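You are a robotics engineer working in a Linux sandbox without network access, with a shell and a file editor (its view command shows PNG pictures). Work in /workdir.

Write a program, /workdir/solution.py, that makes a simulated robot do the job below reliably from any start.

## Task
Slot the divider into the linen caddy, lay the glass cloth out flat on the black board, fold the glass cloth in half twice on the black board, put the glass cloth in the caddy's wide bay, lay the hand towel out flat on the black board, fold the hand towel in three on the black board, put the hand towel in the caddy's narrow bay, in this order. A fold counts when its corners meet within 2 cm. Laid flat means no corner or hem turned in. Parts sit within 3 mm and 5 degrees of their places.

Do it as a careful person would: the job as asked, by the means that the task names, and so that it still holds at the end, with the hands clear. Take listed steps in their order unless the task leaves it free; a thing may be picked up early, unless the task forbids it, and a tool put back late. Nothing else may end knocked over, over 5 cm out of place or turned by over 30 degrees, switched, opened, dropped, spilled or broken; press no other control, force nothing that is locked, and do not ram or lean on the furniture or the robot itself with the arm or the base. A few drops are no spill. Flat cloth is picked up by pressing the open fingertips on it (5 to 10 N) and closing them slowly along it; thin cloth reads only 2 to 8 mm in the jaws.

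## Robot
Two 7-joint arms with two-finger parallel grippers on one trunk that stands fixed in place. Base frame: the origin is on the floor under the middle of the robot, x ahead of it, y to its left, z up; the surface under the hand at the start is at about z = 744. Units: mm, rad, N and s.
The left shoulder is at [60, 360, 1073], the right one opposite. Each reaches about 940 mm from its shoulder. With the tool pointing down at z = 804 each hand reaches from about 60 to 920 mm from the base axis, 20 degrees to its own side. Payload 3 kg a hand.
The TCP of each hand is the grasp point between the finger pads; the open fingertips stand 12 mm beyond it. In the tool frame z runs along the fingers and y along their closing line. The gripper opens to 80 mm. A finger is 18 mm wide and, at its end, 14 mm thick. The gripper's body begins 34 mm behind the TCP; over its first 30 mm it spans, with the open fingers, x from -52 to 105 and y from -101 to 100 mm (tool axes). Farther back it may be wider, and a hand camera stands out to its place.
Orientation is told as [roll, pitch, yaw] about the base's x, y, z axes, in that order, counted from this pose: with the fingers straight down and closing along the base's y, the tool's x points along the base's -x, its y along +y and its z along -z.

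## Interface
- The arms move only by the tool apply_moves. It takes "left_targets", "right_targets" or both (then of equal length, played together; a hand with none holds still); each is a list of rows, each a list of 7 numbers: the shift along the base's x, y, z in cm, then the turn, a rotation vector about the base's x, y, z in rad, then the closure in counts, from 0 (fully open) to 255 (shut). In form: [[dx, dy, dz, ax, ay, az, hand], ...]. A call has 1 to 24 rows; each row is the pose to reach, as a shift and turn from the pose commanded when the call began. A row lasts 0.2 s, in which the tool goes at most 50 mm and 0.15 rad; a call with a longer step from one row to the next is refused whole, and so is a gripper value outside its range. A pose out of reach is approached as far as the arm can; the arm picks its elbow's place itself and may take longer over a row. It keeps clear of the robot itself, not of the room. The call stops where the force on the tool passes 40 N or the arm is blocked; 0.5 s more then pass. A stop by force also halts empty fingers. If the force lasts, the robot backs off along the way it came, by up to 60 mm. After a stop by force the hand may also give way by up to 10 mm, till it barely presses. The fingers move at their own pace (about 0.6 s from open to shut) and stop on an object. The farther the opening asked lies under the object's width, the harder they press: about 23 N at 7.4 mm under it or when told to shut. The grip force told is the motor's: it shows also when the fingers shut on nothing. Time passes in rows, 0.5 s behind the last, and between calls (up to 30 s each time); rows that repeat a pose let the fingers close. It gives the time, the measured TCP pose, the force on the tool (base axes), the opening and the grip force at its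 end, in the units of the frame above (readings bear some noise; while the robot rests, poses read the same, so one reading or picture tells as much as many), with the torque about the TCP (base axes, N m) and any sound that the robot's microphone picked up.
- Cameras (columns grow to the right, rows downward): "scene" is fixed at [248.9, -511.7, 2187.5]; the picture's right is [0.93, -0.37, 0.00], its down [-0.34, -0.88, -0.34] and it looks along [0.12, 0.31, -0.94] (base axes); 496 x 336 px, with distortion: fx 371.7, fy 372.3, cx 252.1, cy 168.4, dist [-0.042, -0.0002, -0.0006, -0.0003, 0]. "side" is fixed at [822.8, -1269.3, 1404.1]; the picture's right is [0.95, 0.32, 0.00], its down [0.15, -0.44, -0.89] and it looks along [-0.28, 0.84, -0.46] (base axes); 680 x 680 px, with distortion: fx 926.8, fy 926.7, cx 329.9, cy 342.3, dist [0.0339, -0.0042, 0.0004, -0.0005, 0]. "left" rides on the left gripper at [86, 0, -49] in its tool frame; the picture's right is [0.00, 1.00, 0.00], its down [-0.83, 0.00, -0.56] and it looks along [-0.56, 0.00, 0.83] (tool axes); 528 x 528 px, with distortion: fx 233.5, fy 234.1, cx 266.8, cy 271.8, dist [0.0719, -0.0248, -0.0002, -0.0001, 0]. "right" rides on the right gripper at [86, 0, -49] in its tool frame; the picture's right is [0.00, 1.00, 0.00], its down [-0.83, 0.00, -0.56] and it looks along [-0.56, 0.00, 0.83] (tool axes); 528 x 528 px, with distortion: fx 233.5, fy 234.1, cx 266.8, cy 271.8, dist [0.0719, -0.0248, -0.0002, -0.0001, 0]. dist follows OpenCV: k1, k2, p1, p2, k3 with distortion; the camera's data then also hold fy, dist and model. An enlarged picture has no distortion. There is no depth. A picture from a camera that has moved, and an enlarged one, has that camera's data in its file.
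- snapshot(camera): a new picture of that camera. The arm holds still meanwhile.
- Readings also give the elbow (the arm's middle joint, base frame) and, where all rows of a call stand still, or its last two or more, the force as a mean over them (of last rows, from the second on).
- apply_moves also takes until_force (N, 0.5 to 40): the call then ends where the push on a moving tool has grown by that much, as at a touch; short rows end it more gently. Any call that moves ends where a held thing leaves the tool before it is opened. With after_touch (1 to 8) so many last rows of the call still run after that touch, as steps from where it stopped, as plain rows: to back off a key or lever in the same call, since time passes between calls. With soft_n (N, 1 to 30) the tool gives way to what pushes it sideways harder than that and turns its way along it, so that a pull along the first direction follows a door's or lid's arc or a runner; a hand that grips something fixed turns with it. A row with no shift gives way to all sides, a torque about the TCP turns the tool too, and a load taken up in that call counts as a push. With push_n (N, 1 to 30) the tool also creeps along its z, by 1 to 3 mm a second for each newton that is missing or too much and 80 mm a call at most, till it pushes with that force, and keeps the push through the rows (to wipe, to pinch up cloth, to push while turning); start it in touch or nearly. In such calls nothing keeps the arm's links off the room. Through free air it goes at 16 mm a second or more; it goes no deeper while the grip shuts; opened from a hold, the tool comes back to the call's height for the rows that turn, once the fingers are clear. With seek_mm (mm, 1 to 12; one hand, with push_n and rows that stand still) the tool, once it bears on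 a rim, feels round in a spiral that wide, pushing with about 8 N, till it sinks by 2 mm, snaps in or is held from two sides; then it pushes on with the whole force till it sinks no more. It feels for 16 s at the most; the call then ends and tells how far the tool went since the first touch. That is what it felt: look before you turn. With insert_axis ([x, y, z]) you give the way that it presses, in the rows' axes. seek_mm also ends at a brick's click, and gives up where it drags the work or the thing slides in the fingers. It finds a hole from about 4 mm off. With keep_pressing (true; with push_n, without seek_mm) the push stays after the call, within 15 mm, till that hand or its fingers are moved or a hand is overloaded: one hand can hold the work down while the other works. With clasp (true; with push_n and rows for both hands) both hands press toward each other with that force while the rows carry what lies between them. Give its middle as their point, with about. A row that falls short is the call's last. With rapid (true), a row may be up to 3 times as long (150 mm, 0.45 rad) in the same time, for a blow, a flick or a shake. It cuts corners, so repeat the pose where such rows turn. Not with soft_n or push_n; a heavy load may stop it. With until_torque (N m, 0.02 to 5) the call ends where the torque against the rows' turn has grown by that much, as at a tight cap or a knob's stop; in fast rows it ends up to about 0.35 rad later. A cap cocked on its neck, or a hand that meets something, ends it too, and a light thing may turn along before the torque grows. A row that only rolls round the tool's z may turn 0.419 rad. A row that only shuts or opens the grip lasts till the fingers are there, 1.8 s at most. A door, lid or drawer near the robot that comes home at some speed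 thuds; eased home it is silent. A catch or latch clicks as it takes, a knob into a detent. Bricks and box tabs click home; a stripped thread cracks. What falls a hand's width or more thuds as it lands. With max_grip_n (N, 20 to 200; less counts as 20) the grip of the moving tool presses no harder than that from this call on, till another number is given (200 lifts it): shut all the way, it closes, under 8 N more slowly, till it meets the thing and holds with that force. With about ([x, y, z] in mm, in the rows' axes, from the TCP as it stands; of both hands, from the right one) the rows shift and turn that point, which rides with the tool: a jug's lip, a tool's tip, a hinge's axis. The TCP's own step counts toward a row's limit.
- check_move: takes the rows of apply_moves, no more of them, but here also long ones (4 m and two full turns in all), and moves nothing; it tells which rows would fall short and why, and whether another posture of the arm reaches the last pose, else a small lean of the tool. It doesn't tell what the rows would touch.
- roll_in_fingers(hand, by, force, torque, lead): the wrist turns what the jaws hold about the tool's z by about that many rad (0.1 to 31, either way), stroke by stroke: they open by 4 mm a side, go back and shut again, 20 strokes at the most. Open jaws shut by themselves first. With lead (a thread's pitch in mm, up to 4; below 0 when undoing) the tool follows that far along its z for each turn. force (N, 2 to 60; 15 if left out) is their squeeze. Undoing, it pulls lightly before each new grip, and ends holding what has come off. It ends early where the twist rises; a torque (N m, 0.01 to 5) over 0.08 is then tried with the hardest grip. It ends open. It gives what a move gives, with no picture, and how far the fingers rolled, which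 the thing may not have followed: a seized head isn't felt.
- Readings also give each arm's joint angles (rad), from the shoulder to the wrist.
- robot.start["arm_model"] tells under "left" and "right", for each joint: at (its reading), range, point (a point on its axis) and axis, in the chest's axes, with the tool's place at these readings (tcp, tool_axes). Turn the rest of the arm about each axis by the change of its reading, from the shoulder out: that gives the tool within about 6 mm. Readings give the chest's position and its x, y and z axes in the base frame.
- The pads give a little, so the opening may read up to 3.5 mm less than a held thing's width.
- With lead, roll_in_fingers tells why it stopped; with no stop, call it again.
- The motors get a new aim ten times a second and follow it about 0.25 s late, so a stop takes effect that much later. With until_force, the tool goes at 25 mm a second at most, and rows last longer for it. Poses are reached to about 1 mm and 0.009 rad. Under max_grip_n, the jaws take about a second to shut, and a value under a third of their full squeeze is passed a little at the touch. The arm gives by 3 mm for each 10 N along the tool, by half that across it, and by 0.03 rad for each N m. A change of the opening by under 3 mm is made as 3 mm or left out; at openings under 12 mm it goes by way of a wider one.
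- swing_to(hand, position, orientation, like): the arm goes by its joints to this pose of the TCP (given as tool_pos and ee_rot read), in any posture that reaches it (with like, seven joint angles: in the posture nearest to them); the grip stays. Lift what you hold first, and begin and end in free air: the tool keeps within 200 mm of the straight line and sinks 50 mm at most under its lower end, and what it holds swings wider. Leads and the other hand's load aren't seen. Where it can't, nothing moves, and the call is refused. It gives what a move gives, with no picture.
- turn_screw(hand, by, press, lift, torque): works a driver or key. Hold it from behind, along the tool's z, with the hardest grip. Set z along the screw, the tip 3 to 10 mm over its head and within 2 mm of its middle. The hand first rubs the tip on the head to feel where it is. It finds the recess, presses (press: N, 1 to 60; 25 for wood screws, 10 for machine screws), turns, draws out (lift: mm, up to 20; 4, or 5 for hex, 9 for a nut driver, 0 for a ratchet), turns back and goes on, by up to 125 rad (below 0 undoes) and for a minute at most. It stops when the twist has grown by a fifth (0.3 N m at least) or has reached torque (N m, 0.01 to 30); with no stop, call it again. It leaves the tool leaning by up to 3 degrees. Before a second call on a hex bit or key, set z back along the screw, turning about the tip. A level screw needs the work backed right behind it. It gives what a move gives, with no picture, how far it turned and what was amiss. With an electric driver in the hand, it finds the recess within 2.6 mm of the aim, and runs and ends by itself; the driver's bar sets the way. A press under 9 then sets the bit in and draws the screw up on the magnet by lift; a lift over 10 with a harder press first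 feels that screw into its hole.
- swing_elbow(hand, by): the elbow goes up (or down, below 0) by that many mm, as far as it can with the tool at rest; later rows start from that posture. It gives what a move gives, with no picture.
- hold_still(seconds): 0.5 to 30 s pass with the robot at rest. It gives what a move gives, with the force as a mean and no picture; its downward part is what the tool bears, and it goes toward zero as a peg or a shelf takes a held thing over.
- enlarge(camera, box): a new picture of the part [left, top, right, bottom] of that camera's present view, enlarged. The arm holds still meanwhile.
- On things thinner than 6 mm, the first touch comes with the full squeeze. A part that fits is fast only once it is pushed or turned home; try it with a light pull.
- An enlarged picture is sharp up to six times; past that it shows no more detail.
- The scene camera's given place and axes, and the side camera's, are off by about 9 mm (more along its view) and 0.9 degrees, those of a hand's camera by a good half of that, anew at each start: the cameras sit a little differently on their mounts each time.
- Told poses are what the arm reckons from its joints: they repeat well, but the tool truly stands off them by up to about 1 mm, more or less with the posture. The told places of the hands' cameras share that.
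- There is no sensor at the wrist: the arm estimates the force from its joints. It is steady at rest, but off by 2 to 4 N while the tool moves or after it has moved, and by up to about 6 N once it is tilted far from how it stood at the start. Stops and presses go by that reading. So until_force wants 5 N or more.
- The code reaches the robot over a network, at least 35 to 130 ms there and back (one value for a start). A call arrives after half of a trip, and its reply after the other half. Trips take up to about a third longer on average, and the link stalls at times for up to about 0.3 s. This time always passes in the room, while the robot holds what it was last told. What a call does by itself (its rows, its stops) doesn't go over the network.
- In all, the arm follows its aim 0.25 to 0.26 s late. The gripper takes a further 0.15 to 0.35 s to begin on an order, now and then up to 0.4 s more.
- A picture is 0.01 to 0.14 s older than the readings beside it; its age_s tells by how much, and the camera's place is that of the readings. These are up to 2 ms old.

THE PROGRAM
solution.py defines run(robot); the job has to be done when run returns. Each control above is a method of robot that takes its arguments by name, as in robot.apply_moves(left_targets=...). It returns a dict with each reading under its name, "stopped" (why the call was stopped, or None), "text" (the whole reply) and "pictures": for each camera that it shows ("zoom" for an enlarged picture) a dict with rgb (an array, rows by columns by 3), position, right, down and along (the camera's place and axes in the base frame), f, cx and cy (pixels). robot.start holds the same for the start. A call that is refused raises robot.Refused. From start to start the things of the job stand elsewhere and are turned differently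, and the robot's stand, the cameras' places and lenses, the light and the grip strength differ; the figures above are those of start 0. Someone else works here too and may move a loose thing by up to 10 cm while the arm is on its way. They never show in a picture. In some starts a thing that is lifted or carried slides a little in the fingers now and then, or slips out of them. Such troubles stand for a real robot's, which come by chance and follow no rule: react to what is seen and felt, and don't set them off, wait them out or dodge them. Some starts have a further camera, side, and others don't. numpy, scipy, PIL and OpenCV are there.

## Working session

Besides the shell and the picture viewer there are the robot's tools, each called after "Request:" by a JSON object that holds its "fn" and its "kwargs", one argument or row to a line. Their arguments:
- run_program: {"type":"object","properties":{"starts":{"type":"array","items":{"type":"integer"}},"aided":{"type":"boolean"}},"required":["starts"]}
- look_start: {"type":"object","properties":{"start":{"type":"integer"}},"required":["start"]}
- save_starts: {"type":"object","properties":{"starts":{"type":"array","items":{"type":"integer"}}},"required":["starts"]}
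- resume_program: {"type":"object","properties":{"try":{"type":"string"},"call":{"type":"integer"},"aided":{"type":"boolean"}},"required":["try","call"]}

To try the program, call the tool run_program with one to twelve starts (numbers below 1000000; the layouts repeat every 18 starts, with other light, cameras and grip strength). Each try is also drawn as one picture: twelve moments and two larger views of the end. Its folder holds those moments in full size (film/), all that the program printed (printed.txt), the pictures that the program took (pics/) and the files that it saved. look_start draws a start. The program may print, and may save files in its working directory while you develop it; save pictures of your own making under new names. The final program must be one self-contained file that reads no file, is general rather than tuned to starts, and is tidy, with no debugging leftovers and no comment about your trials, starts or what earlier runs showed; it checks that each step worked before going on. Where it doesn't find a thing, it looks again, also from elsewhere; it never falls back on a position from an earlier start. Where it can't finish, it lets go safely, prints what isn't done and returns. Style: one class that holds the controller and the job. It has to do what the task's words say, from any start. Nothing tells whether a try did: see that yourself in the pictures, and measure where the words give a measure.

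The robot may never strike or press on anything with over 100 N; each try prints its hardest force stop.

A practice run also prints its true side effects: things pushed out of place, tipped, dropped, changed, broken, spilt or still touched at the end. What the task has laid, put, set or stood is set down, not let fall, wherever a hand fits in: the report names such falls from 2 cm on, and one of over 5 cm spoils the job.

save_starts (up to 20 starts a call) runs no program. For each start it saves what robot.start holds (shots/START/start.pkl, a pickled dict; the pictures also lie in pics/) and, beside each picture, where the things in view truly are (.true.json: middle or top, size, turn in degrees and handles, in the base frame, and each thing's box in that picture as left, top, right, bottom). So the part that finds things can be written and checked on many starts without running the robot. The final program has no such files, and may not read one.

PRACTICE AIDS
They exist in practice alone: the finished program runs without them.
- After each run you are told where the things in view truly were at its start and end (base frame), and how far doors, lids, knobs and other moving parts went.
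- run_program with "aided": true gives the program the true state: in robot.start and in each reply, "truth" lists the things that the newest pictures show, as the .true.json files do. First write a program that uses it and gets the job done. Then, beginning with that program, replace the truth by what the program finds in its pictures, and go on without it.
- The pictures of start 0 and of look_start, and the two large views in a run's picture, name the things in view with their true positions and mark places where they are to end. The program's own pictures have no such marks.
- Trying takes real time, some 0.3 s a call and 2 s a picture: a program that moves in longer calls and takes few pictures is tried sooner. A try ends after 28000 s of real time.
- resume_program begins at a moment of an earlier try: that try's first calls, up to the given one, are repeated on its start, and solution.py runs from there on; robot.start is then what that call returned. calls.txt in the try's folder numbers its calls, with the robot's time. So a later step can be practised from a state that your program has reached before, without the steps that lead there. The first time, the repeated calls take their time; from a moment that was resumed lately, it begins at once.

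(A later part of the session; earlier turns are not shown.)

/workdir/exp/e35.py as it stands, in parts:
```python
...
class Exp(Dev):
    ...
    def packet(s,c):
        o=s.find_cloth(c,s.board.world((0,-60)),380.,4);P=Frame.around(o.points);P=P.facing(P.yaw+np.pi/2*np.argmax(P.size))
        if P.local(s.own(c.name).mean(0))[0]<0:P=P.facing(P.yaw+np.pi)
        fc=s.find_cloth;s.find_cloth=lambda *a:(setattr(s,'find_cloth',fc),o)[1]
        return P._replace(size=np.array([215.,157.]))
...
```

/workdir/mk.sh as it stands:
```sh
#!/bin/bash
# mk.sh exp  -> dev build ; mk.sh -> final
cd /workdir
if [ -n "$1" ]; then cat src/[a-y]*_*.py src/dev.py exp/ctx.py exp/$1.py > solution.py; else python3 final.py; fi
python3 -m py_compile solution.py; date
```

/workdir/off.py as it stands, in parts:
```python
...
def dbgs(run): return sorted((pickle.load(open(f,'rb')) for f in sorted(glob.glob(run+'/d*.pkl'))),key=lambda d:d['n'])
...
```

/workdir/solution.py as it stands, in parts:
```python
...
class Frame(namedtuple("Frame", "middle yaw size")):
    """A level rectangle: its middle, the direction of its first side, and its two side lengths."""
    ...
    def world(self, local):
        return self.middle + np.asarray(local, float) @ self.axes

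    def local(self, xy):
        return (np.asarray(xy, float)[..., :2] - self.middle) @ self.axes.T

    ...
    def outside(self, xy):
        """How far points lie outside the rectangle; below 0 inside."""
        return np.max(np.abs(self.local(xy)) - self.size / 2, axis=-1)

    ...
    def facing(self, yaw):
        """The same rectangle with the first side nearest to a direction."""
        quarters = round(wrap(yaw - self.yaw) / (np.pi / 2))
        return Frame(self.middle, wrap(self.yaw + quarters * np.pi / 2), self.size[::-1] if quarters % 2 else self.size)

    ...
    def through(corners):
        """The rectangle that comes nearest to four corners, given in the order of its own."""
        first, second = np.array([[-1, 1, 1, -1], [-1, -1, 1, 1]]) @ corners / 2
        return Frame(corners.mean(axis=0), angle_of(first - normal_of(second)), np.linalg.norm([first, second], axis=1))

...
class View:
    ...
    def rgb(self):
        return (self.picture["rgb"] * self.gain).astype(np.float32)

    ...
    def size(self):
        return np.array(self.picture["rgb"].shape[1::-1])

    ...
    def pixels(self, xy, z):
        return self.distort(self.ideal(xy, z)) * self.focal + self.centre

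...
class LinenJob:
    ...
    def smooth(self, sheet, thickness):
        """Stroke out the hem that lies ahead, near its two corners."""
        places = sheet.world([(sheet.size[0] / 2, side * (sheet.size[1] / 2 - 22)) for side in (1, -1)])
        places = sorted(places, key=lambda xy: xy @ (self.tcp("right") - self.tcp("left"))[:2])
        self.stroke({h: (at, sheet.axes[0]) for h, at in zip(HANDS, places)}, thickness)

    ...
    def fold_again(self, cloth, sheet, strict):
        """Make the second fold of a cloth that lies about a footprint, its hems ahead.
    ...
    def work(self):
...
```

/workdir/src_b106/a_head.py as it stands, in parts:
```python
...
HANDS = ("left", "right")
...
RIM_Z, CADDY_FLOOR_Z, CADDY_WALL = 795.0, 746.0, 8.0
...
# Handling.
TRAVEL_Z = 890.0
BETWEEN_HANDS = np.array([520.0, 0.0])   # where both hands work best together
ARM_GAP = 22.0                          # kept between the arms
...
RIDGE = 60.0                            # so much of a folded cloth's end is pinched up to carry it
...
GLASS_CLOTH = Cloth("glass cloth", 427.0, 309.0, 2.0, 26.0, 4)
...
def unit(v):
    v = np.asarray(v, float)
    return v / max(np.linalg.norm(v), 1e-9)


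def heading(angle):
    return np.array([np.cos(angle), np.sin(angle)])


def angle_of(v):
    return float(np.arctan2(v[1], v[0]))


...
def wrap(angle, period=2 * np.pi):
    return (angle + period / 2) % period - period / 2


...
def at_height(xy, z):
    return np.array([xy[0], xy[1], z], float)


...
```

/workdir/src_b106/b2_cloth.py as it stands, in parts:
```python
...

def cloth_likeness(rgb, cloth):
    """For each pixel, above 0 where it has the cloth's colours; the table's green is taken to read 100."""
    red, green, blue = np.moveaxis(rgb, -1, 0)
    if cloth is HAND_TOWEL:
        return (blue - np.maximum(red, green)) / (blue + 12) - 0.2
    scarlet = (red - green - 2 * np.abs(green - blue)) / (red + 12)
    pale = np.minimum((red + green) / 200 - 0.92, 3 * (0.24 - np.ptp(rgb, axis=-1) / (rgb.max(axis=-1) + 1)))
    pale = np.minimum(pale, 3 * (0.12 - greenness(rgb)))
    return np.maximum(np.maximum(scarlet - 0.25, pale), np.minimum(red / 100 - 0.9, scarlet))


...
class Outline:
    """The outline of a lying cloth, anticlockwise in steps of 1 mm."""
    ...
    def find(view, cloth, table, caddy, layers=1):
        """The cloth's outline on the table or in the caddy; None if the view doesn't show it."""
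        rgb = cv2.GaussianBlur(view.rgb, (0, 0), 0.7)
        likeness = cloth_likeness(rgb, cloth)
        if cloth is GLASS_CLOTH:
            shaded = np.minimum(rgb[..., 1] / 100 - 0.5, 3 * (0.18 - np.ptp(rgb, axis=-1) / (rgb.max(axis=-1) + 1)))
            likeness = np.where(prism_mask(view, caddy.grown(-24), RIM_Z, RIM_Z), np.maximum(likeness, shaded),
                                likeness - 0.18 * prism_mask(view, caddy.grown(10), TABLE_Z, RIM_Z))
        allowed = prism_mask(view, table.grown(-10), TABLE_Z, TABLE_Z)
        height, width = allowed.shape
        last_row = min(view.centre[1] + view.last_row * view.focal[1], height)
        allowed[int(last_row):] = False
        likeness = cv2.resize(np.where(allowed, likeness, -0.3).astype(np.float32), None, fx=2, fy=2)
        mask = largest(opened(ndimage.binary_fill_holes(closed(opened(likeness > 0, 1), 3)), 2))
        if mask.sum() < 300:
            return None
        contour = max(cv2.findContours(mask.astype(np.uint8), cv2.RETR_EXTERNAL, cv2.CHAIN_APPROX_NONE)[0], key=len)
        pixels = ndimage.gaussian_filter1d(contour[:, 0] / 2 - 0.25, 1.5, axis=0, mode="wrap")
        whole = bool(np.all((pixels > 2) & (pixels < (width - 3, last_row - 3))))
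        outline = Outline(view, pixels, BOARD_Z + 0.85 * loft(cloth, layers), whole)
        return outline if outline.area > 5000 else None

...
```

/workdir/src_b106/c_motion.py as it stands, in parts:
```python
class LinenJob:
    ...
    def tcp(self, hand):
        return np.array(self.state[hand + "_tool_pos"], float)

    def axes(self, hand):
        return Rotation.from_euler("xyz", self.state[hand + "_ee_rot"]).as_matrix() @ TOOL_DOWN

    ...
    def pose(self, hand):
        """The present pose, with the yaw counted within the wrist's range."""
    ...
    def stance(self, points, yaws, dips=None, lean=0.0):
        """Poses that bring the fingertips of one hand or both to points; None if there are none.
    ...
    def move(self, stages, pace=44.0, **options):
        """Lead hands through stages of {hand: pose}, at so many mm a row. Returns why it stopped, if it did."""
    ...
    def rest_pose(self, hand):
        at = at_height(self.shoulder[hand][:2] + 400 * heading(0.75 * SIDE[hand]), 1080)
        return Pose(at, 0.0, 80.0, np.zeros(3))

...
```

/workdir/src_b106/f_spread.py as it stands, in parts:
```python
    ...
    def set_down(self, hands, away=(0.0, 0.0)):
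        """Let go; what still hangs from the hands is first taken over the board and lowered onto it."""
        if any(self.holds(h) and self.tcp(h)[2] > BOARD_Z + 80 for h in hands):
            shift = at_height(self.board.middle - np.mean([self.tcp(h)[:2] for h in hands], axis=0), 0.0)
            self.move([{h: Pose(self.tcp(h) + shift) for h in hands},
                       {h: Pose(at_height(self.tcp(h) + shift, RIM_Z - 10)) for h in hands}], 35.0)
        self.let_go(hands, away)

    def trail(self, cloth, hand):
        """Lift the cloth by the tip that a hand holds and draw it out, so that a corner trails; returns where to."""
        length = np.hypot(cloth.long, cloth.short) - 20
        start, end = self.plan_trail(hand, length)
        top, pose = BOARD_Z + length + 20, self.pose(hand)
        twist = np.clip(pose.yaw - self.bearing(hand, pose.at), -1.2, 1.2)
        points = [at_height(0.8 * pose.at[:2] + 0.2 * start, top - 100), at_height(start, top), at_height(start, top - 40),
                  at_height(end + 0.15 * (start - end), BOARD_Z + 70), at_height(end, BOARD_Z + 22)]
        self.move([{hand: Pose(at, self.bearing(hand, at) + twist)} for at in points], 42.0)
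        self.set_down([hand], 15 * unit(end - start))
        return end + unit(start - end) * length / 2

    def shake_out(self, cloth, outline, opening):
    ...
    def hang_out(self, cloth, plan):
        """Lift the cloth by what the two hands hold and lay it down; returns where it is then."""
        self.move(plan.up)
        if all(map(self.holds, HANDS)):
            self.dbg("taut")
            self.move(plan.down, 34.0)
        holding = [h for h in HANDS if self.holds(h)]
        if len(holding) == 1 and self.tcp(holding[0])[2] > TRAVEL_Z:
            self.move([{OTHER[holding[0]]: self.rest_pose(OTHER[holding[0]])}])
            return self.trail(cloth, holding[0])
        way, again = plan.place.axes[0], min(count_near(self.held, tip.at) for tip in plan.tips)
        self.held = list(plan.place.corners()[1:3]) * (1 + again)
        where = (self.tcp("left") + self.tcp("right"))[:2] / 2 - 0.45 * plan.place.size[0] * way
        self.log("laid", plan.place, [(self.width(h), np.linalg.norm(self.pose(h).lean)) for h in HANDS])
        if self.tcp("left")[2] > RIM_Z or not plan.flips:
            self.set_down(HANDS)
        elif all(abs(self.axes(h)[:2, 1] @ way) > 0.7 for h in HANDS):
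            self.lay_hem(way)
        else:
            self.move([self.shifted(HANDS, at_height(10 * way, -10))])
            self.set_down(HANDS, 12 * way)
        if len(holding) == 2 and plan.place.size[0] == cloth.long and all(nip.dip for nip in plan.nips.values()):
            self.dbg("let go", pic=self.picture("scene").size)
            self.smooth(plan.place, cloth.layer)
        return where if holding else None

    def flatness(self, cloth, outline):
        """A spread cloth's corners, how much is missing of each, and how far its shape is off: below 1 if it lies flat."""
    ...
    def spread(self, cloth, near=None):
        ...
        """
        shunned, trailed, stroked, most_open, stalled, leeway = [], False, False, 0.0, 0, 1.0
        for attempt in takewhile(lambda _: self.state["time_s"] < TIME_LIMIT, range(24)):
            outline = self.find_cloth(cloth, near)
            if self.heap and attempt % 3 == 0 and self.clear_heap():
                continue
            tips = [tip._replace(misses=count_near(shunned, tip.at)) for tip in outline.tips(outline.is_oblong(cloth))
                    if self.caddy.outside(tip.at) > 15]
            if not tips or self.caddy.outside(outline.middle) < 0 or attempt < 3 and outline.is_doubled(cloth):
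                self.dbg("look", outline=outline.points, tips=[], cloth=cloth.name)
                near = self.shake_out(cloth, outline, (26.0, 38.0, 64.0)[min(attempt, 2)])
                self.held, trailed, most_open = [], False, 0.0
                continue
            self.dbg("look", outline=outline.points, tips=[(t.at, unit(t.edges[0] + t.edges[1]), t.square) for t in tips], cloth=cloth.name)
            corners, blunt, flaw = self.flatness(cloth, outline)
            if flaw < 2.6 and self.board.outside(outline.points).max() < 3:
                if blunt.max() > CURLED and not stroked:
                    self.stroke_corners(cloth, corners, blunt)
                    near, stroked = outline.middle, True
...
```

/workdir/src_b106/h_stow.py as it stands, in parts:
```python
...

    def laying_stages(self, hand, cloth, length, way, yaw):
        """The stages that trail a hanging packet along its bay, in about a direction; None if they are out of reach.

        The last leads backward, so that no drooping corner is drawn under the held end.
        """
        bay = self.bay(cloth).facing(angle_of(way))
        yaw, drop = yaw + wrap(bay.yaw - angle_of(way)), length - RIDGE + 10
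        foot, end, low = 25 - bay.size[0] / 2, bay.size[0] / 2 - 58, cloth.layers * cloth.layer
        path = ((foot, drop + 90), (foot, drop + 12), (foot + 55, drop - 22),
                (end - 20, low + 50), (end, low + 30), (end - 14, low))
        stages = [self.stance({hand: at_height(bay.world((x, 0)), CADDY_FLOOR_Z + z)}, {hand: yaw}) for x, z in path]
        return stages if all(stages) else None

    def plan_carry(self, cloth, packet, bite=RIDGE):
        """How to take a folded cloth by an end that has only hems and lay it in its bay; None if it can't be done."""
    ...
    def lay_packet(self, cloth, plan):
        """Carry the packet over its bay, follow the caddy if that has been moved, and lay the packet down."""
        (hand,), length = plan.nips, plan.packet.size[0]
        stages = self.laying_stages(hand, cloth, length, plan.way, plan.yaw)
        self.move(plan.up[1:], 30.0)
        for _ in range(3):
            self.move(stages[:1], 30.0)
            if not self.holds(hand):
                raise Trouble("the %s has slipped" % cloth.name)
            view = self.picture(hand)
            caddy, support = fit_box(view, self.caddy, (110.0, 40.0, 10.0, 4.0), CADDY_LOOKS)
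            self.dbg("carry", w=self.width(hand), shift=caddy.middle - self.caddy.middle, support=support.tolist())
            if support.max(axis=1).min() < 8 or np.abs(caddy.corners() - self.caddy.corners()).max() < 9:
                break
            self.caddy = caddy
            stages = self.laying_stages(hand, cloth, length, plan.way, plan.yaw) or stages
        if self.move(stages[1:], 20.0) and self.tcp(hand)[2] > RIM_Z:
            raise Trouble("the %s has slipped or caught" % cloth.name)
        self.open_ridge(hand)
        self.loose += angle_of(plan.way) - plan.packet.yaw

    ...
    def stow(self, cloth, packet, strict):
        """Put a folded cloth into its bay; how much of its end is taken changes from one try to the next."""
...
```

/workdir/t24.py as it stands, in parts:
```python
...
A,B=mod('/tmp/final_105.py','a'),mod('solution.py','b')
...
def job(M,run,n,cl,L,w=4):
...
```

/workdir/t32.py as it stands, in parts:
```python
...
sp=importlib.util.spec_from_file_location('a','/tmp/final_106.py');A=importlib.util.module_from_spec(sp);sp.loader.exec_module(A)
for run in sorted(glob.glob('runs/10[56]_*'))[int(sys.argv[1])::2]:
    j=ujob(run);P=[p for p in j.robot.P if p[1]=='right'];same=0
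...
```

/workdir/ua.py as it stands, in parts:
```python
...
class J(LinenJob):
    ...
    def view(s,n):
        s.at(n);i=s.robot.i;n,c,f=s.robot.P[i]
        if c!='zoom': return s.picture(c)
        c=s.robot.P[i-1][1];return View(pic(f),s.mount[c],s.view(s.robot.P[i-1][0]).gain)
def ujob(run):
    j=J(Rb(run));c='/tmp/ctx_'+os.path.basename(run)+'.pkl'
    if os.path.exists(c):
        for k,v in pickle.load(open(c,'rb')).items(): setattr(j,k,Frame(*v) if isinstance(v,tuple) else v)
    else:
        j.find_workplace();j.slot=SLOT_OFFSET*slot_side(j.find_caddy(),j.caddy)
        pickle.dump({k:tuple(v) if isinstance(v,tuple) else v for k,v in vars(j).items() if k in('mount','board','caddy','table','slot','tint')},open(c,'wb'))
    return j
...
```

```bash
cd /workdir && cat > /tmp/p.py <<'EOF'
import sys
sys.path.insert(0,'/workdir'); from sub import *
sub('src/a_head.py','TRAVEL_Z = 890.0\n','TRAVEL_Z, REST_Z = 890.0, 1080.0\n')
sub('src/c_motion.py','SIDE[hand]), 1080)','SIDE[hand]), REST_Z)')
sub('src/f_spread.py','''    def trail(self, cloth, hand):''','''    def shed(self, hands):
        """Raise open hands straight up, so that they don't drag off cloth that has caught on a finger."""
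        poses = self.stance({h: at_height(self.tcp(h), REST_Z) for h in hands}, {h: self.pose(h).yaw for h in hands})
        if poses:
            self.move([{h: pose._replace(opening=80.0) for h, pose in poses.items()}], 100.0)

    def trail(self, cloth, hand):''')
sub('src/f_spread.py','''        self.set_down([hand], 15 * unit(end - start))
''','''        self.set_down([hand], 15 * unit(end - start))
        self.shed([hand])
''')
sub('src/f_spread.py','''            self.smooth(plan.place, cloth.layer)
''','''            self.smooth(plan.place, cloth.layer)
        else:
            self.shed(HANDS)
''')
sub('src/f_spread.py','attempt < 3 and outline.is_doubled','attempt < 4 and outline.is_doubled')
sub('src/f_spread.py','(26.0, 38.0, 64.0)[min(attempt, 2)]','(26.0, 31.0, 38.0, 64.0)[min(attempt, 3)]')
rep('src/h_stow.py','laying_stages','''
    def laying_stages(self, hand, cloth, length, way, yaw, aside=0.0):
        """The stages that trail a hanging packet along its bay, in about a direction; None if they are out of reach.

        The last lead backward, and by aside to the right, so that no drooping corner is drawn under the held end.
        """
        bay = self.bay(cloth).facing(angle_of(way))
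        turned, drop = yaw + wrap(bay.yaw - angle_of(way)), length - RIDGE + 10
        foot, end, low = 25 - bay.size[0] / 2, bay.size[0] / 2 - 58, cloth.layers * cloth.layer
        path = ((foot, 0, drop + 90), (foot, 0, drop + 12), (foot + 55, 0, drop - 22),
                (end - 20, 0.6 * aside, low + 50), (end, 0.2 * aside, low + 30), (end - 14, -0.4 * aside, low))
        stages = [self.stance({hand: at_height(bay.world((x, y)), CADDY_FLOOR_Z + z)}, {hand: turned}) for x, y, z in path]
        if all(stages):
            return stages
        return self.laying_stages(hand, cloth, length, way, yaw) if aside else None
''')
sub('src/h_stow.py','''        stages = self.laying_stages(hand, cloth, length, plan.way, plan.yaw)
''','''        aside = 16.0 * (cloth is GLASS_CLOTH) * np.sign(heading(self.loose) @ plan.packet.axes[1])
        stages = self.laying_stages(hand, cloth, length, plan.way, plan.yaw, aside)
''')
sub('src/h_stow.py','plan.way, plan.yaw) or stages','plan.way, plan.yaw, aside) or stages')
sub('src/b2_cloth.py','''def cloth_likeness(rgb, cloth):''','''def stripe_likeness(rgb):
    """Above 0 for a pure red, below it for wood."""
    return (rgb[..., 0] - rgb[..., 1] - 2 * np.abs(rgb[..., 1] - rgb[..., 2])) / (rgb[..., 0] + 12)


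def cloth_likeness(rgb, cloth):''')
sub('src/b2_cloth.py','''    scarlet = (red - green - 2 * np.abs(green - blue)) / (red + 12)
''','''    scarlet = stripe_likeness(rgb)
''')
EOF
python3 /tmp/p.py; cat > t33.py <<'EOF'
from ua import *
R=[];t0=time.time()
for run in sorted(glob.glob('runs/10[56]_*'))[int(sys.argv[1])::2]:
    j=ujob(run);P=j.robot.P;S=[p for p in P if p[1]=='scene'][:3]+P[12:110:8]
    if run.endswith('158'): S+=[p for p in P if 286<=p[0]<=345]
    for n,c,f in S:
        v=j.view(n);o=Outline.find(v,GLASS_CLOTH,j.table,j.caddy)
        if o:
            m=cv2.fillPoly(np.zeros(v.rgb.shape[:2],np.uint8),[v.pixels(o.points,o.z).round().astype(np.int32)],1)>0
            s=stripe_likeness(cv2.GaussianBlur(v.rgb,(0,0),.7))[m];R.append((round(float(np.percentile(s,99)),2),round(float(np.median(s)),2),run[-3:],n,c[0],int(o.whole),int(j.caddy.outside(o.middle)<0)))
print(len(R),*sorted(R)[:22],time.time()-t0)
EOF
(timeout 70 python3 t33.py 0 > /tmp/o0 & timeout 70 python3 t33.py 1 > /tmp/o1 & wait); cat /tmp/o0 /tmp/o1
cat > t34.py <<'EOF'
exec(open('t24.py').read().split("def both")[0])
for run in sorted(glob.glob('runs/102_*'))[:7]:
    D=[x for x in off.dbgs(run) if x['tag']in('measured','stowed') and 'glass' in x['truth']['name']]
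    for a,b,s in zip(D,D[1:],D[2:]):
        if a.get('layers')==2 and b.get('layers')==4 and s['tag']=='stowed':
            j,o,c=job(B,run,a['n'],'GLASS_CLOTH',2);j.stays_behind=lambda *a:False;j.shove=lambda *a:None;j.approach=lambda *a:True
            pk=j.fold_again(c,B.Frame.through(np.array(a['corners'])),False);C=np.array(b['truth']['own_corners'])[:,:2].mean(0)-np.mean(b['corners'],0);lo=j.loose
            j,o,c=job(B,run,b['n'],'GLASS_CLOTH',4,12);j.loose=lo;j.approach=lambda *a:True;j.check_stowed=lambda *a:0;B.fit_box=lambda v,f,*a:(f,np.zeros((2,2)));j.stow(c,pk,False);bay=j.bay(c)
            E=np.array(s['truth']['own_corners'])[:,:2].mean(0)
            print(run,'board off %.2f'%B.wrap(lo-B.angle_of(C)),'bay off %.2f'%B.wrap(j.loose-B.angle_of(E-bay.middle)),'corners y',bay.local(E).round(),'hand ends',bay.local(j.tcp('right')[:2]).round());break
EOF
./mk.sh; python3 /tmp/undef.py solution.py; python3 /tmp/loc.py solution.py; timeout 60 python3 t34.py
```

```text
161 (-0.3, -0.36, '158', 341, 'r', 1, 1) (-0.3, -0.36, '158', 341, 'r', 1, 1) (-0.29, -0.34, '158', 290, 'r', 1, 1) (-0.29, -0.34, '158', 290, 'r', 1, 1) (-0.28, -0.31, '158', 316, 'r', 1, 1) (-0.04, -0.07, '158', 2, 's', 1, 1) (-0.04, -0.07, '158', 64, 's', 1, 1) (-0.04, -0.07, '158', 302, 's', 1, 1) (-0.04, -0.07, '158', 329, 's', 1, 1) (-0.03, -0.1, '166', 2, 's', 1, 1) (-0.03, -0.09, '166', 61, 's', 1, 1) (-0.03, -0.09, '166', 305, 's', 1, 1) (-0.02, -0.12, '148', 320, 'r', 1, 1) (-0.02, -0.07, '152', 60, 's', 1, 1) (-0.02, -0.05, '152', 2, 's', 1, 1) (0.01, -0.07, '152', 294, 's', 1, 1) (0.01, -0.05, '154', 2, 's', 0, 1) (0.01, -0.05, '154', 55, 's', 0, 1) (0.01, -0.04, '148', 2, 's', 1, 1) (0.02, -0.05, '160', 54, 's', 1, 0) (0.03, -0.05, '160', 2, 's', 1, 0) (0.03, -0.04, '148', 58, 's',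 1, 1) 42.60616946220398
142 (-0.1, -0.14, '151', 263, 'r', 1, 1) (0.18, -0.11, '153', 59, 's', 1, 0) (0.19, -0.12, '153', 2, 's', 1, 0) (0.21, -0.12, '159', 2, 's', 1, 0) (0.21, -0.11, '145', 2, 's', 1, 0) (0.21, -0.11, '145', 51, 's', 1, 0) (0.22, -0.11, '159', 55, 's', 1, 0) (0.25, -0.12, '167', 2, 's', 1, 0) (0.29, -0.11, '149', 2, 's', 1, 0) (0.3, -0.14, '151', 2, 's', 1, 0) (0.3, -0.11, '149', 54, 's', 1, 0) (0.31, -0.14, '151', 108, 's', 1, 0) (0.31, -0.14, '151', 108, 's', 1, 0) (0.35, -0.1, '147', 83, 's', 1, 0) (0.35, -0.1, '147', 83, 's', 1, 0) (0.36, -0.1, '147', 2, 's', 1, 0) (0.36, -0.09, '145', 251, 's', 1, 0) (0.37, -0.11, '161', 2, 's', 1, 0) (0.37, -0.11, '161', 55, 's', 1, 0) (0.39, -0.12, '149', 314, 's', 1, 1) (0.39, -0.1, '155', 234, 's', 1, 0) (0.39, -0.1, '155', 234, 's', 1, 0) 35.600571155548096
self.?  {'goals', 'at', '_replace', 'yaw', 'closing'}
unused set()
runs/102_start108 board off 1.43 bay off 1.31 corners y [127. -73.] hand ends [73. -6.]
runs/102_start109 board off 0.15 bay off 0.29 corners y [-132.  -66.] hand ends [-73.   6.]
runs/102_start112 board off 0.16 bay off 0.25 corners y [125.  73.] hand ends [73. -6.]
runs/102_start114 board off 1.41 bay off 1.51 corners y [-58.  52.] hand ends [-73.   6.]
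runs/102_start116 board off 1.39 bay off 1.28 corners y [-121.   70.] hand ends [-73.   6.]
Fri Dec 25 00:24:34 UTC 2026
```

```bash
cd /workdir && cat > /tmp/p.py <<'EOF'
import sys
sys.path.insert(0,'/workdir'); from sub import *
rep('src/h_stow.py','laying_stages','''
    def laying_stages(self, hand, cloth, length, way, yaw):
        """The stages that trail a hanging packet along its bay, in about a direction; None if they are out of reach.

        The last lead backward and away from the glass cloth's loose side, so that no drooping corner is drawn under.
        """
        bay = self.bay(cloth).facing(angle_of(way))
        yaw, drop, loose = yaw + wrap(bay.yaw - angle_of(way)), length - RIDGE + 10, cloth is GLASS_CLOTH
        foot, end, low = 25 - bay.size[0] / 2, bay.size[0] / 2 - 58, cloth.layers * cloth.layer
        path = ((foot, 0, drop + 90), (foot, 0, drop + 12), (foot + 55, 0, drop - 22),
                (end - 20, 10, low + 50), (end, 3, low + 30), (end - 14, -6, low))
        stages = [self.stance({hand: at_height(bay.world((x, y * loose)), CADDY_FLOOR_Z + z)}, {hand: yaw}) for x, y, z in path]
        return stages if all(stages) else None
''')
sub('src/h_stow.py','''        aside = 16.0 * (cloth is GLASS_CLOTH) * np.sign(heading(self.loose) @ plan.packet.axes[1])
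''','')
sub('src/h_stow.py','plan.yaw, aside)','plan.yaw)',0)
sub('src/b2_cloth.py','''        if mask.sum() < 300:
            return None
        contour''','''        if mask.sum() < 300 or cloth is GLASS_CLOTH and np.percentile(stripe_likeness(rgb[mask[::2, ::2]]), 99) < -0.15:
            return None
        contour''')
EOF
python3 /tmp/p.py; ./mk.sh; python3 /tmp/undef.py solution.py; python3 /tmp/loc.py solution.py; awk 'length>129' solution.py; sed -i 's/\[:7\]:/[1:4]:/' t34.py; timeout 60 python3 t34.py; python3 - <<'EOF'
import sys;sys.argv=['x']
from ua import *
j=ujob('runs/106_start158')
print([(n,bool(Outline.find(j.view(n),GLASS_CLOTH,j.table,j.caddy))) for n in(206,207,241,242,259,290,291,316,341)])
EOF
cp solution.py /tmp/final_107.py; rm -rf src_b107; cp -r src src_b107; cat >> solution.py <<'EOF'


import time


class TimedJob(LinenJob):
    """Practice only: the same job, cut off by the wall clock."""

    def apply(self, rows, **options):
        if time.time() - self.began > 720:
            raise TimeoutError("cut off by the practice wall clock at %.0f s" % self.state["time_s"])
        return super().apply(rows, **options)

    def shed(self, hands):
        super().shed(hands)
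        print("%.0f s: shed" % self.state["time_s"], [int(self.tcp(h)[2]) for h in hands], self.state["stopped"], flush=True)


def run(robot):
    job = TimedJob(robot)
    job.began = time.time()
    job.work()
EOF
python3 -m py_compile solution.py
```

```text
self.?  {'goals', 'at', 'closing', 'yaw', '_replace'}
unused set()
runs/102_start109 board off 0.15 bay off 0.29 corners y [-132.  -66.] hand ends [-73.   6.]
runs/102_start112 board off 0.16 bay off 0.25 corners y [125.  73.] hand ends [73. -6.]
[(206, True), (207, True), (241, True), (242, True), (259, True), (290, False), (291, False), (316, False), (341, False)]
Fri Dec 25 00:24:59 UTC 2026
```

Request:
{"fn": "run_program", "kwargs": {
  "starts": [167,158,159,161],
  "aided": false
}}

```text
start 167: the program crashed; ended at 269 s after 157 calls; force stops 1, the hardest at 40 N; side effects: linen glass cloth is still touched; picture: runs/107_start167/film.png
truly, at the start (base frame, mm): divider middle [681.0, -437.0, 766.0], turned 3.0 degrees; glass cloth middle [505.0, 351.0, 768.0], its own corners [[517.0, 324.0, 745.0], [472.0, 247.0, 745.0], [569.0, 341.0, 741.0], [565.0, 497.0, 743.0]], 15% lying open; black board top [575.0, -22.0, 744.0], turned -90.0 degrees; caddy's wide bay top [480.0, -536.0, 746.0], turned -90.0 degrees; hand towel middle [737.0, 348.0, 757.0], its own corners [[763.0, 327.0, 743.0], [731.0, 230.0, 763.0], [806.0, 263.0, 750.0], [816.0, 477.0, 748.0]], 37% lying open; caddy's narrow bay top [480.0, -351.0, 746.0], turned -90.0 degrees
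truly, at the end (base frame, mm): divider middle [478.0, -431.0, 772.0], turned -90.0 degrees; glass cloth middle [594.0, 107.0, 752.0], its own corners [[480.0, 219.0, 742.0], [539.0, 285.0, 751.0], [456.0, -75.0, 745.0], [739.0, -93.0, 775.0]], 57% lying open; black board top [575.0, -22.0, 744.0], turned -90.0 degrees; caddy's wide bay top [478.0, -535.0, 746.0], turned -90.0 degrees; hand towel middle [737.0, 347.0, 757.0], its own corners [[763.0, 327.0, 743.0], [731.0, 227.0, 760.0], [807.0, 263.0, 751.0], [816.0, 477.0, 748.0]], 37% lying open; caddy's narrow bay top [478.0, -350.0, 746.0], turned -90.0 degrees; linen caddy middle [478.0, -454.0, 767.0], turned -90.0 degrees
96 s: shed [1091, 1091] None
124 s: shed [1091] None
154 s: shed [1091, 1091] None
191 s: shed [1092, 1092] None
239 s: shed [1092] None
Traceback (most recent call last):
  File "solution.py", line 2199, in run
    job.work()
    ~~~~~~~~^^
  File "solution.py", line 2168, in work
    self.put_away(cloth)
    ~~~~~~~~~~~~~^^^^^^^
  File "solution.py", line 2150, in put_away
    outline, first = self.spread(cloth, near)
                     ~~~~~~~~~~~^^^^^^^^^^^^^
  File "solution.py", line 1823, in spread
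    shunned, near, trailed = [], self.hang_out(cloth, hang), False
                                 ~~~~~~~~~~~~~^^^^^^^^^^^^^
  File "solution.py", line 1718, in hang_out
    self.lay_hem(way)
    ~~~~~~~~~~~~^^^^^
  File "solution.py", line 1463, in lay_hem
    self.grip(HANDS, [opening])
    ~~~~~~~~~^^^^^^^^^^^^^^^^^^
  File "solution.py", line 954, in grip
    return self.apply({hand: self.in_place(hand, openings) for hand in hands}, **options)
           ~~~~~~~~~~^^^^^^^^^^^^^^^^^^^^^^^^^^^^^^^^^^^^^^^^^^^^^^^^^^^^^^^^^^^^^^^^^^^^
  File "solution.py", line 2188, in apply
    raise TimeoutError("cut off by the practice wall clock at %.0f s" % self.state["time_s"])
TimeoutError: cut off by the practice wall clock at 268 s

start 158: the program crashed; ended at 295 s after 183 calls; force stops 1, the hardest at 40 N; side effects: linen glass cloth is still touched; picture: runs/107_start158/film.png
truly, at the start (base frame, mm): divider middle [633.0, -755.0, 766.0], turned -12.0 degrees; glass cloth middle [349.0, 2.0, 770.0], its own corners [[364.0, -18.0, 741.0], [325.0, -104.0, 746.0], [396.0, -36.0, 748.0], [324.0, 135.0, 741.0]], 14% lying open; black board top [525.0, -372.0, 744.0], turned -90.0 degrees; caddy's wide bay top [430.0, -886.0, 746.0], turned -90.0 degrees; hand towel middle [681.0, 52.0, 761.0], its own corners [[706.0, 40.0, 743.0], [715.0, -52.0, 774.0], [757.0, 6.0, 755.0], [732.0, 156.0, 743.0]], 29% lying open; caddy's narrow bay top [430.0, -701.0, 746.0], turned -90.0 degrees
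truly, at the end (base frame, mm): divider middle [433.0, -783.0, 772.0], turned -90.0 degrees; glass cloth middle [508.0, -370.0, 783.0], its own corners [[345.0, -351.0, 746.0], [496.0, -255.0, 885.0], [495.0, -255.0, 887.0], [366.0, -387.0, 751.0]], 31% lying open; black board top [525.0, -372.0, 744.0], turned -90.0 degrees; caddy's wide bay top [432.0, -887.0, 746.0], turned -90.0 degrees; hand towel middle [681.0, 52.0, 761.0], its own corners [[706.0, 40.0, 743.0], [715.0, -52.0, 774.0], [757.0, 6.0, 755.0], [732.0, 156.0, 743.0]], 29% lying open; caddy's narrow bay top [432.0, -702.0, 746.0], turned -90.0 degrees
108 s: shed [1090] None
142 s: shed [1091, 1090] None
177 s: shed [1091, 1092] None
Traceback (most recent call last):
  File "solution.py", line 2199, in run
    job.work()
    ~~~~~~~~^^
  File "solution.py", line 2168, in work
    self.put_away(cloth)
    ~~~~~~~~~~~~~^^^^^^^
  File "solution.py", line 2154, in put_away
    return self.stow(cloth, self.fold_again(cloth, first.after, strict), strict)
                            ~~~~~~~~~~~~~~~^^^^^^^^^^^^^^^^^^^^^^^^^^^^
  File "solution.py", line 2020, in fold_again
    elif self.fold(cloth, outline, plan, attempt % 3 < 2):
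         ~~~~~~~~~^^^^^^^^^^^^^^^^^^^^^^^^^^^^^^^^^^^^^^^
  File "solution.py", line 1982, in fold
    go(stages[:1], 24.0)
    ~~^^^^^^^^^^^^^^^^^^
  File "solution.py", line 1968, in go
    if self.move(stages, pace) or not all(map(self.holds, HANDS)):
       ~~~~~~~~~^^^^^^^^^^^^^^
  File "solution.py", line 922, in move
    return self.play(rows, **options)
           ~~~~~~~~~^^^^^^^^^^^^^^^^^
  File "solution.py", line 928, in play
    stopped = self.apply({hand: rows[hand][:24] for hand in rows}, **options)
  File "solution.py", line 2188, in apply
    raise TimeoutError("cut off by the practice wall clock at %.0f s" % self.state["time_s"])
TimeoutError: cut off by the practice wall clock at 295 s

start 159: the program crashed; ended at 295 s after 174 calls; force stops 0; side effects: linen glass cloth is still touched; picture: runs/107_start159/film.png
truly, at the start (base frame, mm): divider middle [805.0, -633.0, 766.0], turned -20.0 degrees; glass cloth middle [531.0, 175.0, 768.0], its own corners [[546.0, 149.0, 741.0], [544.0, 69.0, 761.0], [598.0, 175.0, 741.0], [450.0, 274.0, 741.0]], 14% lying open; black board top [625.0, -222.0, 744.0], turned -90.0 degrees; caddy's wide bay top [530.0, -736.0, 746.0], turned -90.0 degrees; hand towel middle [808.0, 131.0, 761.0], its own corners [[830.0, 114.0, 743.0], [801.0, 19.0, 768.0], [858.0, 46.0, 752.0], [887.0, 229.0, 749.0]], 30% lying open; caddy's narrow bay top [530.0, -551.0, 746.0], turned -90.0 degrees; linen caddy middle [530.0, -655.0, 767.0], turned -90.0 degrees
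truly, at the end (base frame, mm): divider middle [530.0, -632.0, 772.0], turned -90.0 degrees; glass cloth middle [542.0, -149.0, 746.0], its own corners [[385.0, -248.0, 751.0], [698.0, -252.0, 745.0], [702.0, -249.0, 745.0], [391.0, -257.0, 755.0]], 51% lying open; black board top [625.0, -222.0, 744.0], turned -90.0 degrees; caddy's wide bay top [529.0, -735.0, 746.0], turned -90.0 degrees; hand towel middle [808.0, 131.0, 761.0], its own corners [[830.0, 114.0, 743.0], [802.0, 19.0, 768.0], [858.0, 46.0, 752.0], [887.0, 229.0, 749.0]], 30% lying open; caddy's narrow bay top [529.0, -550.0, 746.0], turned -90.0 degrees; linen caddy middle [529.0, -654.0, 767.0], turned -90.0 degrees
101 s: shed [1091] None
135 s: shed [1091, 1092] None
Traceback (most recent call last):
  File "solution.py", line 2199, in run
    job.work()
    ~~~~~~~~^^
  File "solution.py", line 2168, in work
    self.put_away(cloth)
    ~~~~~~~~~~~~~^^^^^^^
  File "solution.py", line 2154, in put_away
    return self.stow(cloth, self.fold_again(cloth, first.after, strict), strict)
                            ~~~~~~~~~~~~~~~^^^^^^^^^^^^^^^^^^^^^^^^^^^^
  File "solution.py", line 2020, in fold_again
    elif self.fold(cloth, outline, plan, attempt % 3 < 2):
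         ~~~~~~~~~^^^^^^^^^^^^^^^^^^^^^^^^^^^^^^^^^^^^^^^
  File "solution.py", line 1974, in fold
    if not (self.approach(cloth, outline, plan, wary) and self.take_corners(cloth, plan)):
                                                          ~~~~~~~~~~~~~~~~~^^^^^^^^^^^^^
  File "solution.py", line 1947, in take_corners
    if not self.pinch(plan.nips, plan.poses, 4.0, at_height(8 * plan.nips["left"].closing, 25)):
           ~~~~~~~~~~^^^^^^^^^^^^^^^^^^^^^^^^^^^^^^^^^^^^^^^^^^^^^^^^^^^^^^^^^^^^^^^^^^^^^^^^^^
  File "solution.py", line 1422, in pinch
    self.apply(pressed, push_n=PINCH_PUSH)
    ~~~~~~~~~~^^^^^^^^^^^^^^^^^^^^^^^^^^^^
  File "solution.py", line 2188, in apply
    raise TimeoutError("cut off by the practice wall clock at %.0f s" % self.state["time_s"])
TimeoutError: cut off by the practice wall clock at 295 s

start 161: the program crashed; ended at 295 s after 158 calls; force stops 0; side effects: linen glass cloth is still touched; picture: runs/107_start161/film.png
truly, at the start (base frame, mm): divider middle [848.0, -407.0, 766.0], turned -7.0 degrees; glass cloth middle [556.0, 329.0, 770.0], its own corners [[572.0, 299.0, 741.0], [550.0, 216.0, 743.0], [612.0, 275.0, 753.0], [520.0, 475.0, 741.0]], 15% lying open; black board top [675.0, -22.0, 744.0], turned -90.0 degrees; caddy's wide bay top [580.0, -536.0, 746.0], turned -90.0 degrees; hand towel middle [780.0, 317.0, 762.0], its own corners [[805.0, 306.0, 743.0], [796.0, 213.0, 771.0], [834.0, 249.0, 761.0], [829.0, 444.0, 748.0]], 31% lying open; caddy's narrow bay top [580.0, -351.0, 746.0], turned -90.0 degrees; linen caddy middle [580.0, -455.0, 767.0], turned -90.0 degrees
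truly, at the end (base frame, mm): divider middle [581.0, -433.0, 772.0], turned -90.0 degrees; glass cloth middle [300.0, -32.0, 970.0], its own corners [[315.0, -181.0, 1171.0], [318.0, 103.0, 1188.0], [251.0, 127.0, 777.0], [335.0, -164.0, 748.0]], 13% lying open; black board top [675.0, -22.0, 744.0], turned -90.0 degrees; caddy's wide bay top [580.0, -536.0, 746.0], turned -90.0 degrees; hand towel middle [780.0, 317.0, 762.0], its own corners [[805.0, 306.0, 743.0], [796.0, 212.0, 770.0], [834.0, 247.0, 761.0], [829.0, 444.0, 748.0]], 31% lying open; caddy's narrow bay top [580.0, -351.0, 746.0], turned -90.0 degrees
102 s: shed [1091] None
131 s: shed [1092, 1092] None
164 s: shed [1091, 1092] None
226 s: shed [1092, 1092] None
260 s: shed [1091, 1092] None
Traceback (most recent call last):
  File "solution.py", line 2199, in run
    job.work()
    ~~~~~~~~^^
  File "solution.py", line 2168, in work
    self.put_away(cloth)
    ~~~~~~~~~~~~~^^^^^^^
  File "solution.py", line 2150, in put_away
    outline, first = self.spread(cloth, near)
                     ~~~~~~~~~~~^^^^^^^^^^^^^
  File "solution.py", line 1823, in spread
    shunned, near, trailed = [], self.hang_out(cloth, hang), False
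                                 ~~~~~~~~~~~~~^^^^^^^^^^^^^
  File "solution.py", line 1707, in hang_out
    self.move(plan.down, 34.0)
    ~~~~~~~~~^^^^^^^^^^^^^^^^^
  File "solution.py", line 922, in move
    return self.play(rows, **options)
           ~~~~~~~~~^^^^^^^^^^^^^^^^^
  File "solution.py", line 928, in play
    stopped = self.apply({hand: rows[hand][:24] for hand in rows}, **options)
  File "solution.py", line 2188, in apply
    raise TimeoutError("cut off by the practice wall clock at %.0f s" % self.state["time_s"])
TimeoutError: cut off by the practice wall clock at 295 s
```

```bash
cd /workdir && ./mk.sh && cmp solution.py /tmp/final_107.py && echo "clean build in place"; grep -n -E "self\.(log|dbg)|import (time|pickle|sys)|open\(|TimedJob|truth" solution.py; grep -n "print(" solution.py; tail -4 solution.py; python3 - <<'EOF'
import numpy as np,cv2,glob
C={156:[[619,-471],[613,-462],[609,-464],[615,-488]],159:[[403,-806],[424,-793],[402,-809],[404,-812]],161:[[455,-610],[445,-606],[444,-611],[458,-619]],162:[[290,-560],[291,-535],[289,-566],[302,-559]],163:[[452,-604],[462,-609],[450,-597],[459,-579]]}
print({k:round(float(np.linalg.norm(np.array(v)[:,None]-v,axis=2).max()),1) for k,v in C.items()})
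T=[]
for k in C:
    f=max(glob.glob('runs/106_start%d/pics/*_right.png'%k),key=lambda f:int(f.split('/')[-1].split('_')[0]));im=cv2.imread(f)[30:340,70:460].copy();cv2.putText(im,str(k),(3,14),0,.5,(0,255,255),1);T.append(im)
cv2.imwrite('view/end106.png',np.hstack(T))
EOF
```

```text
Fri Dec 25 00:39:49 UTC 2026
clean build in place
2170:            print("Stopped because %s. Not done: %s." % (trouble, "; ".join(left)))


def run(robot):
    LinenJob(robot).work()
{156: 26.1, 159: 27.6, 161: 18.4, 162: 31.1, 163: 30.1}
```

View /workdir/view/end106.png

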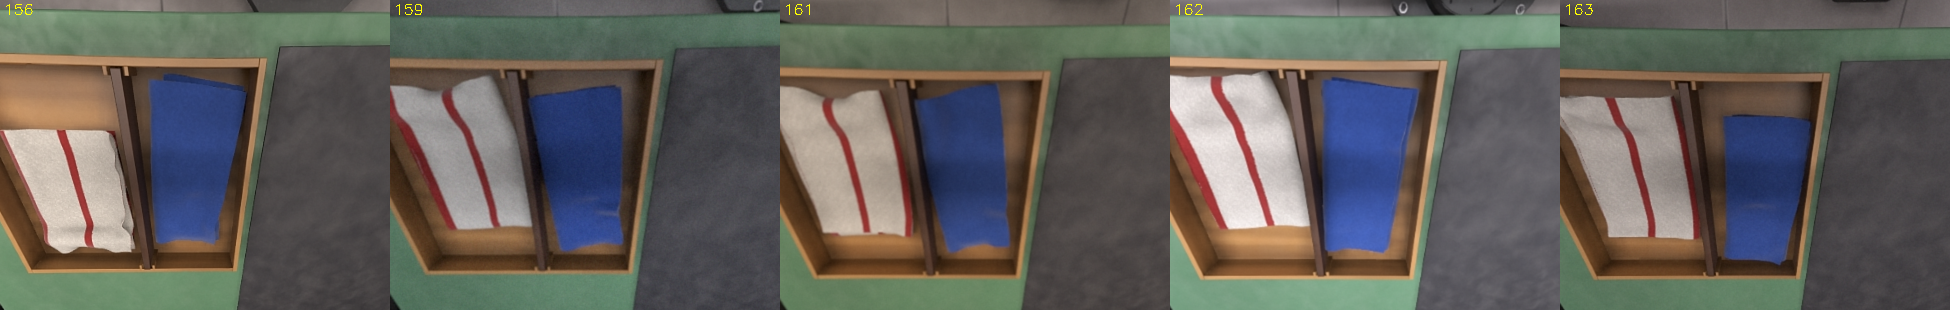

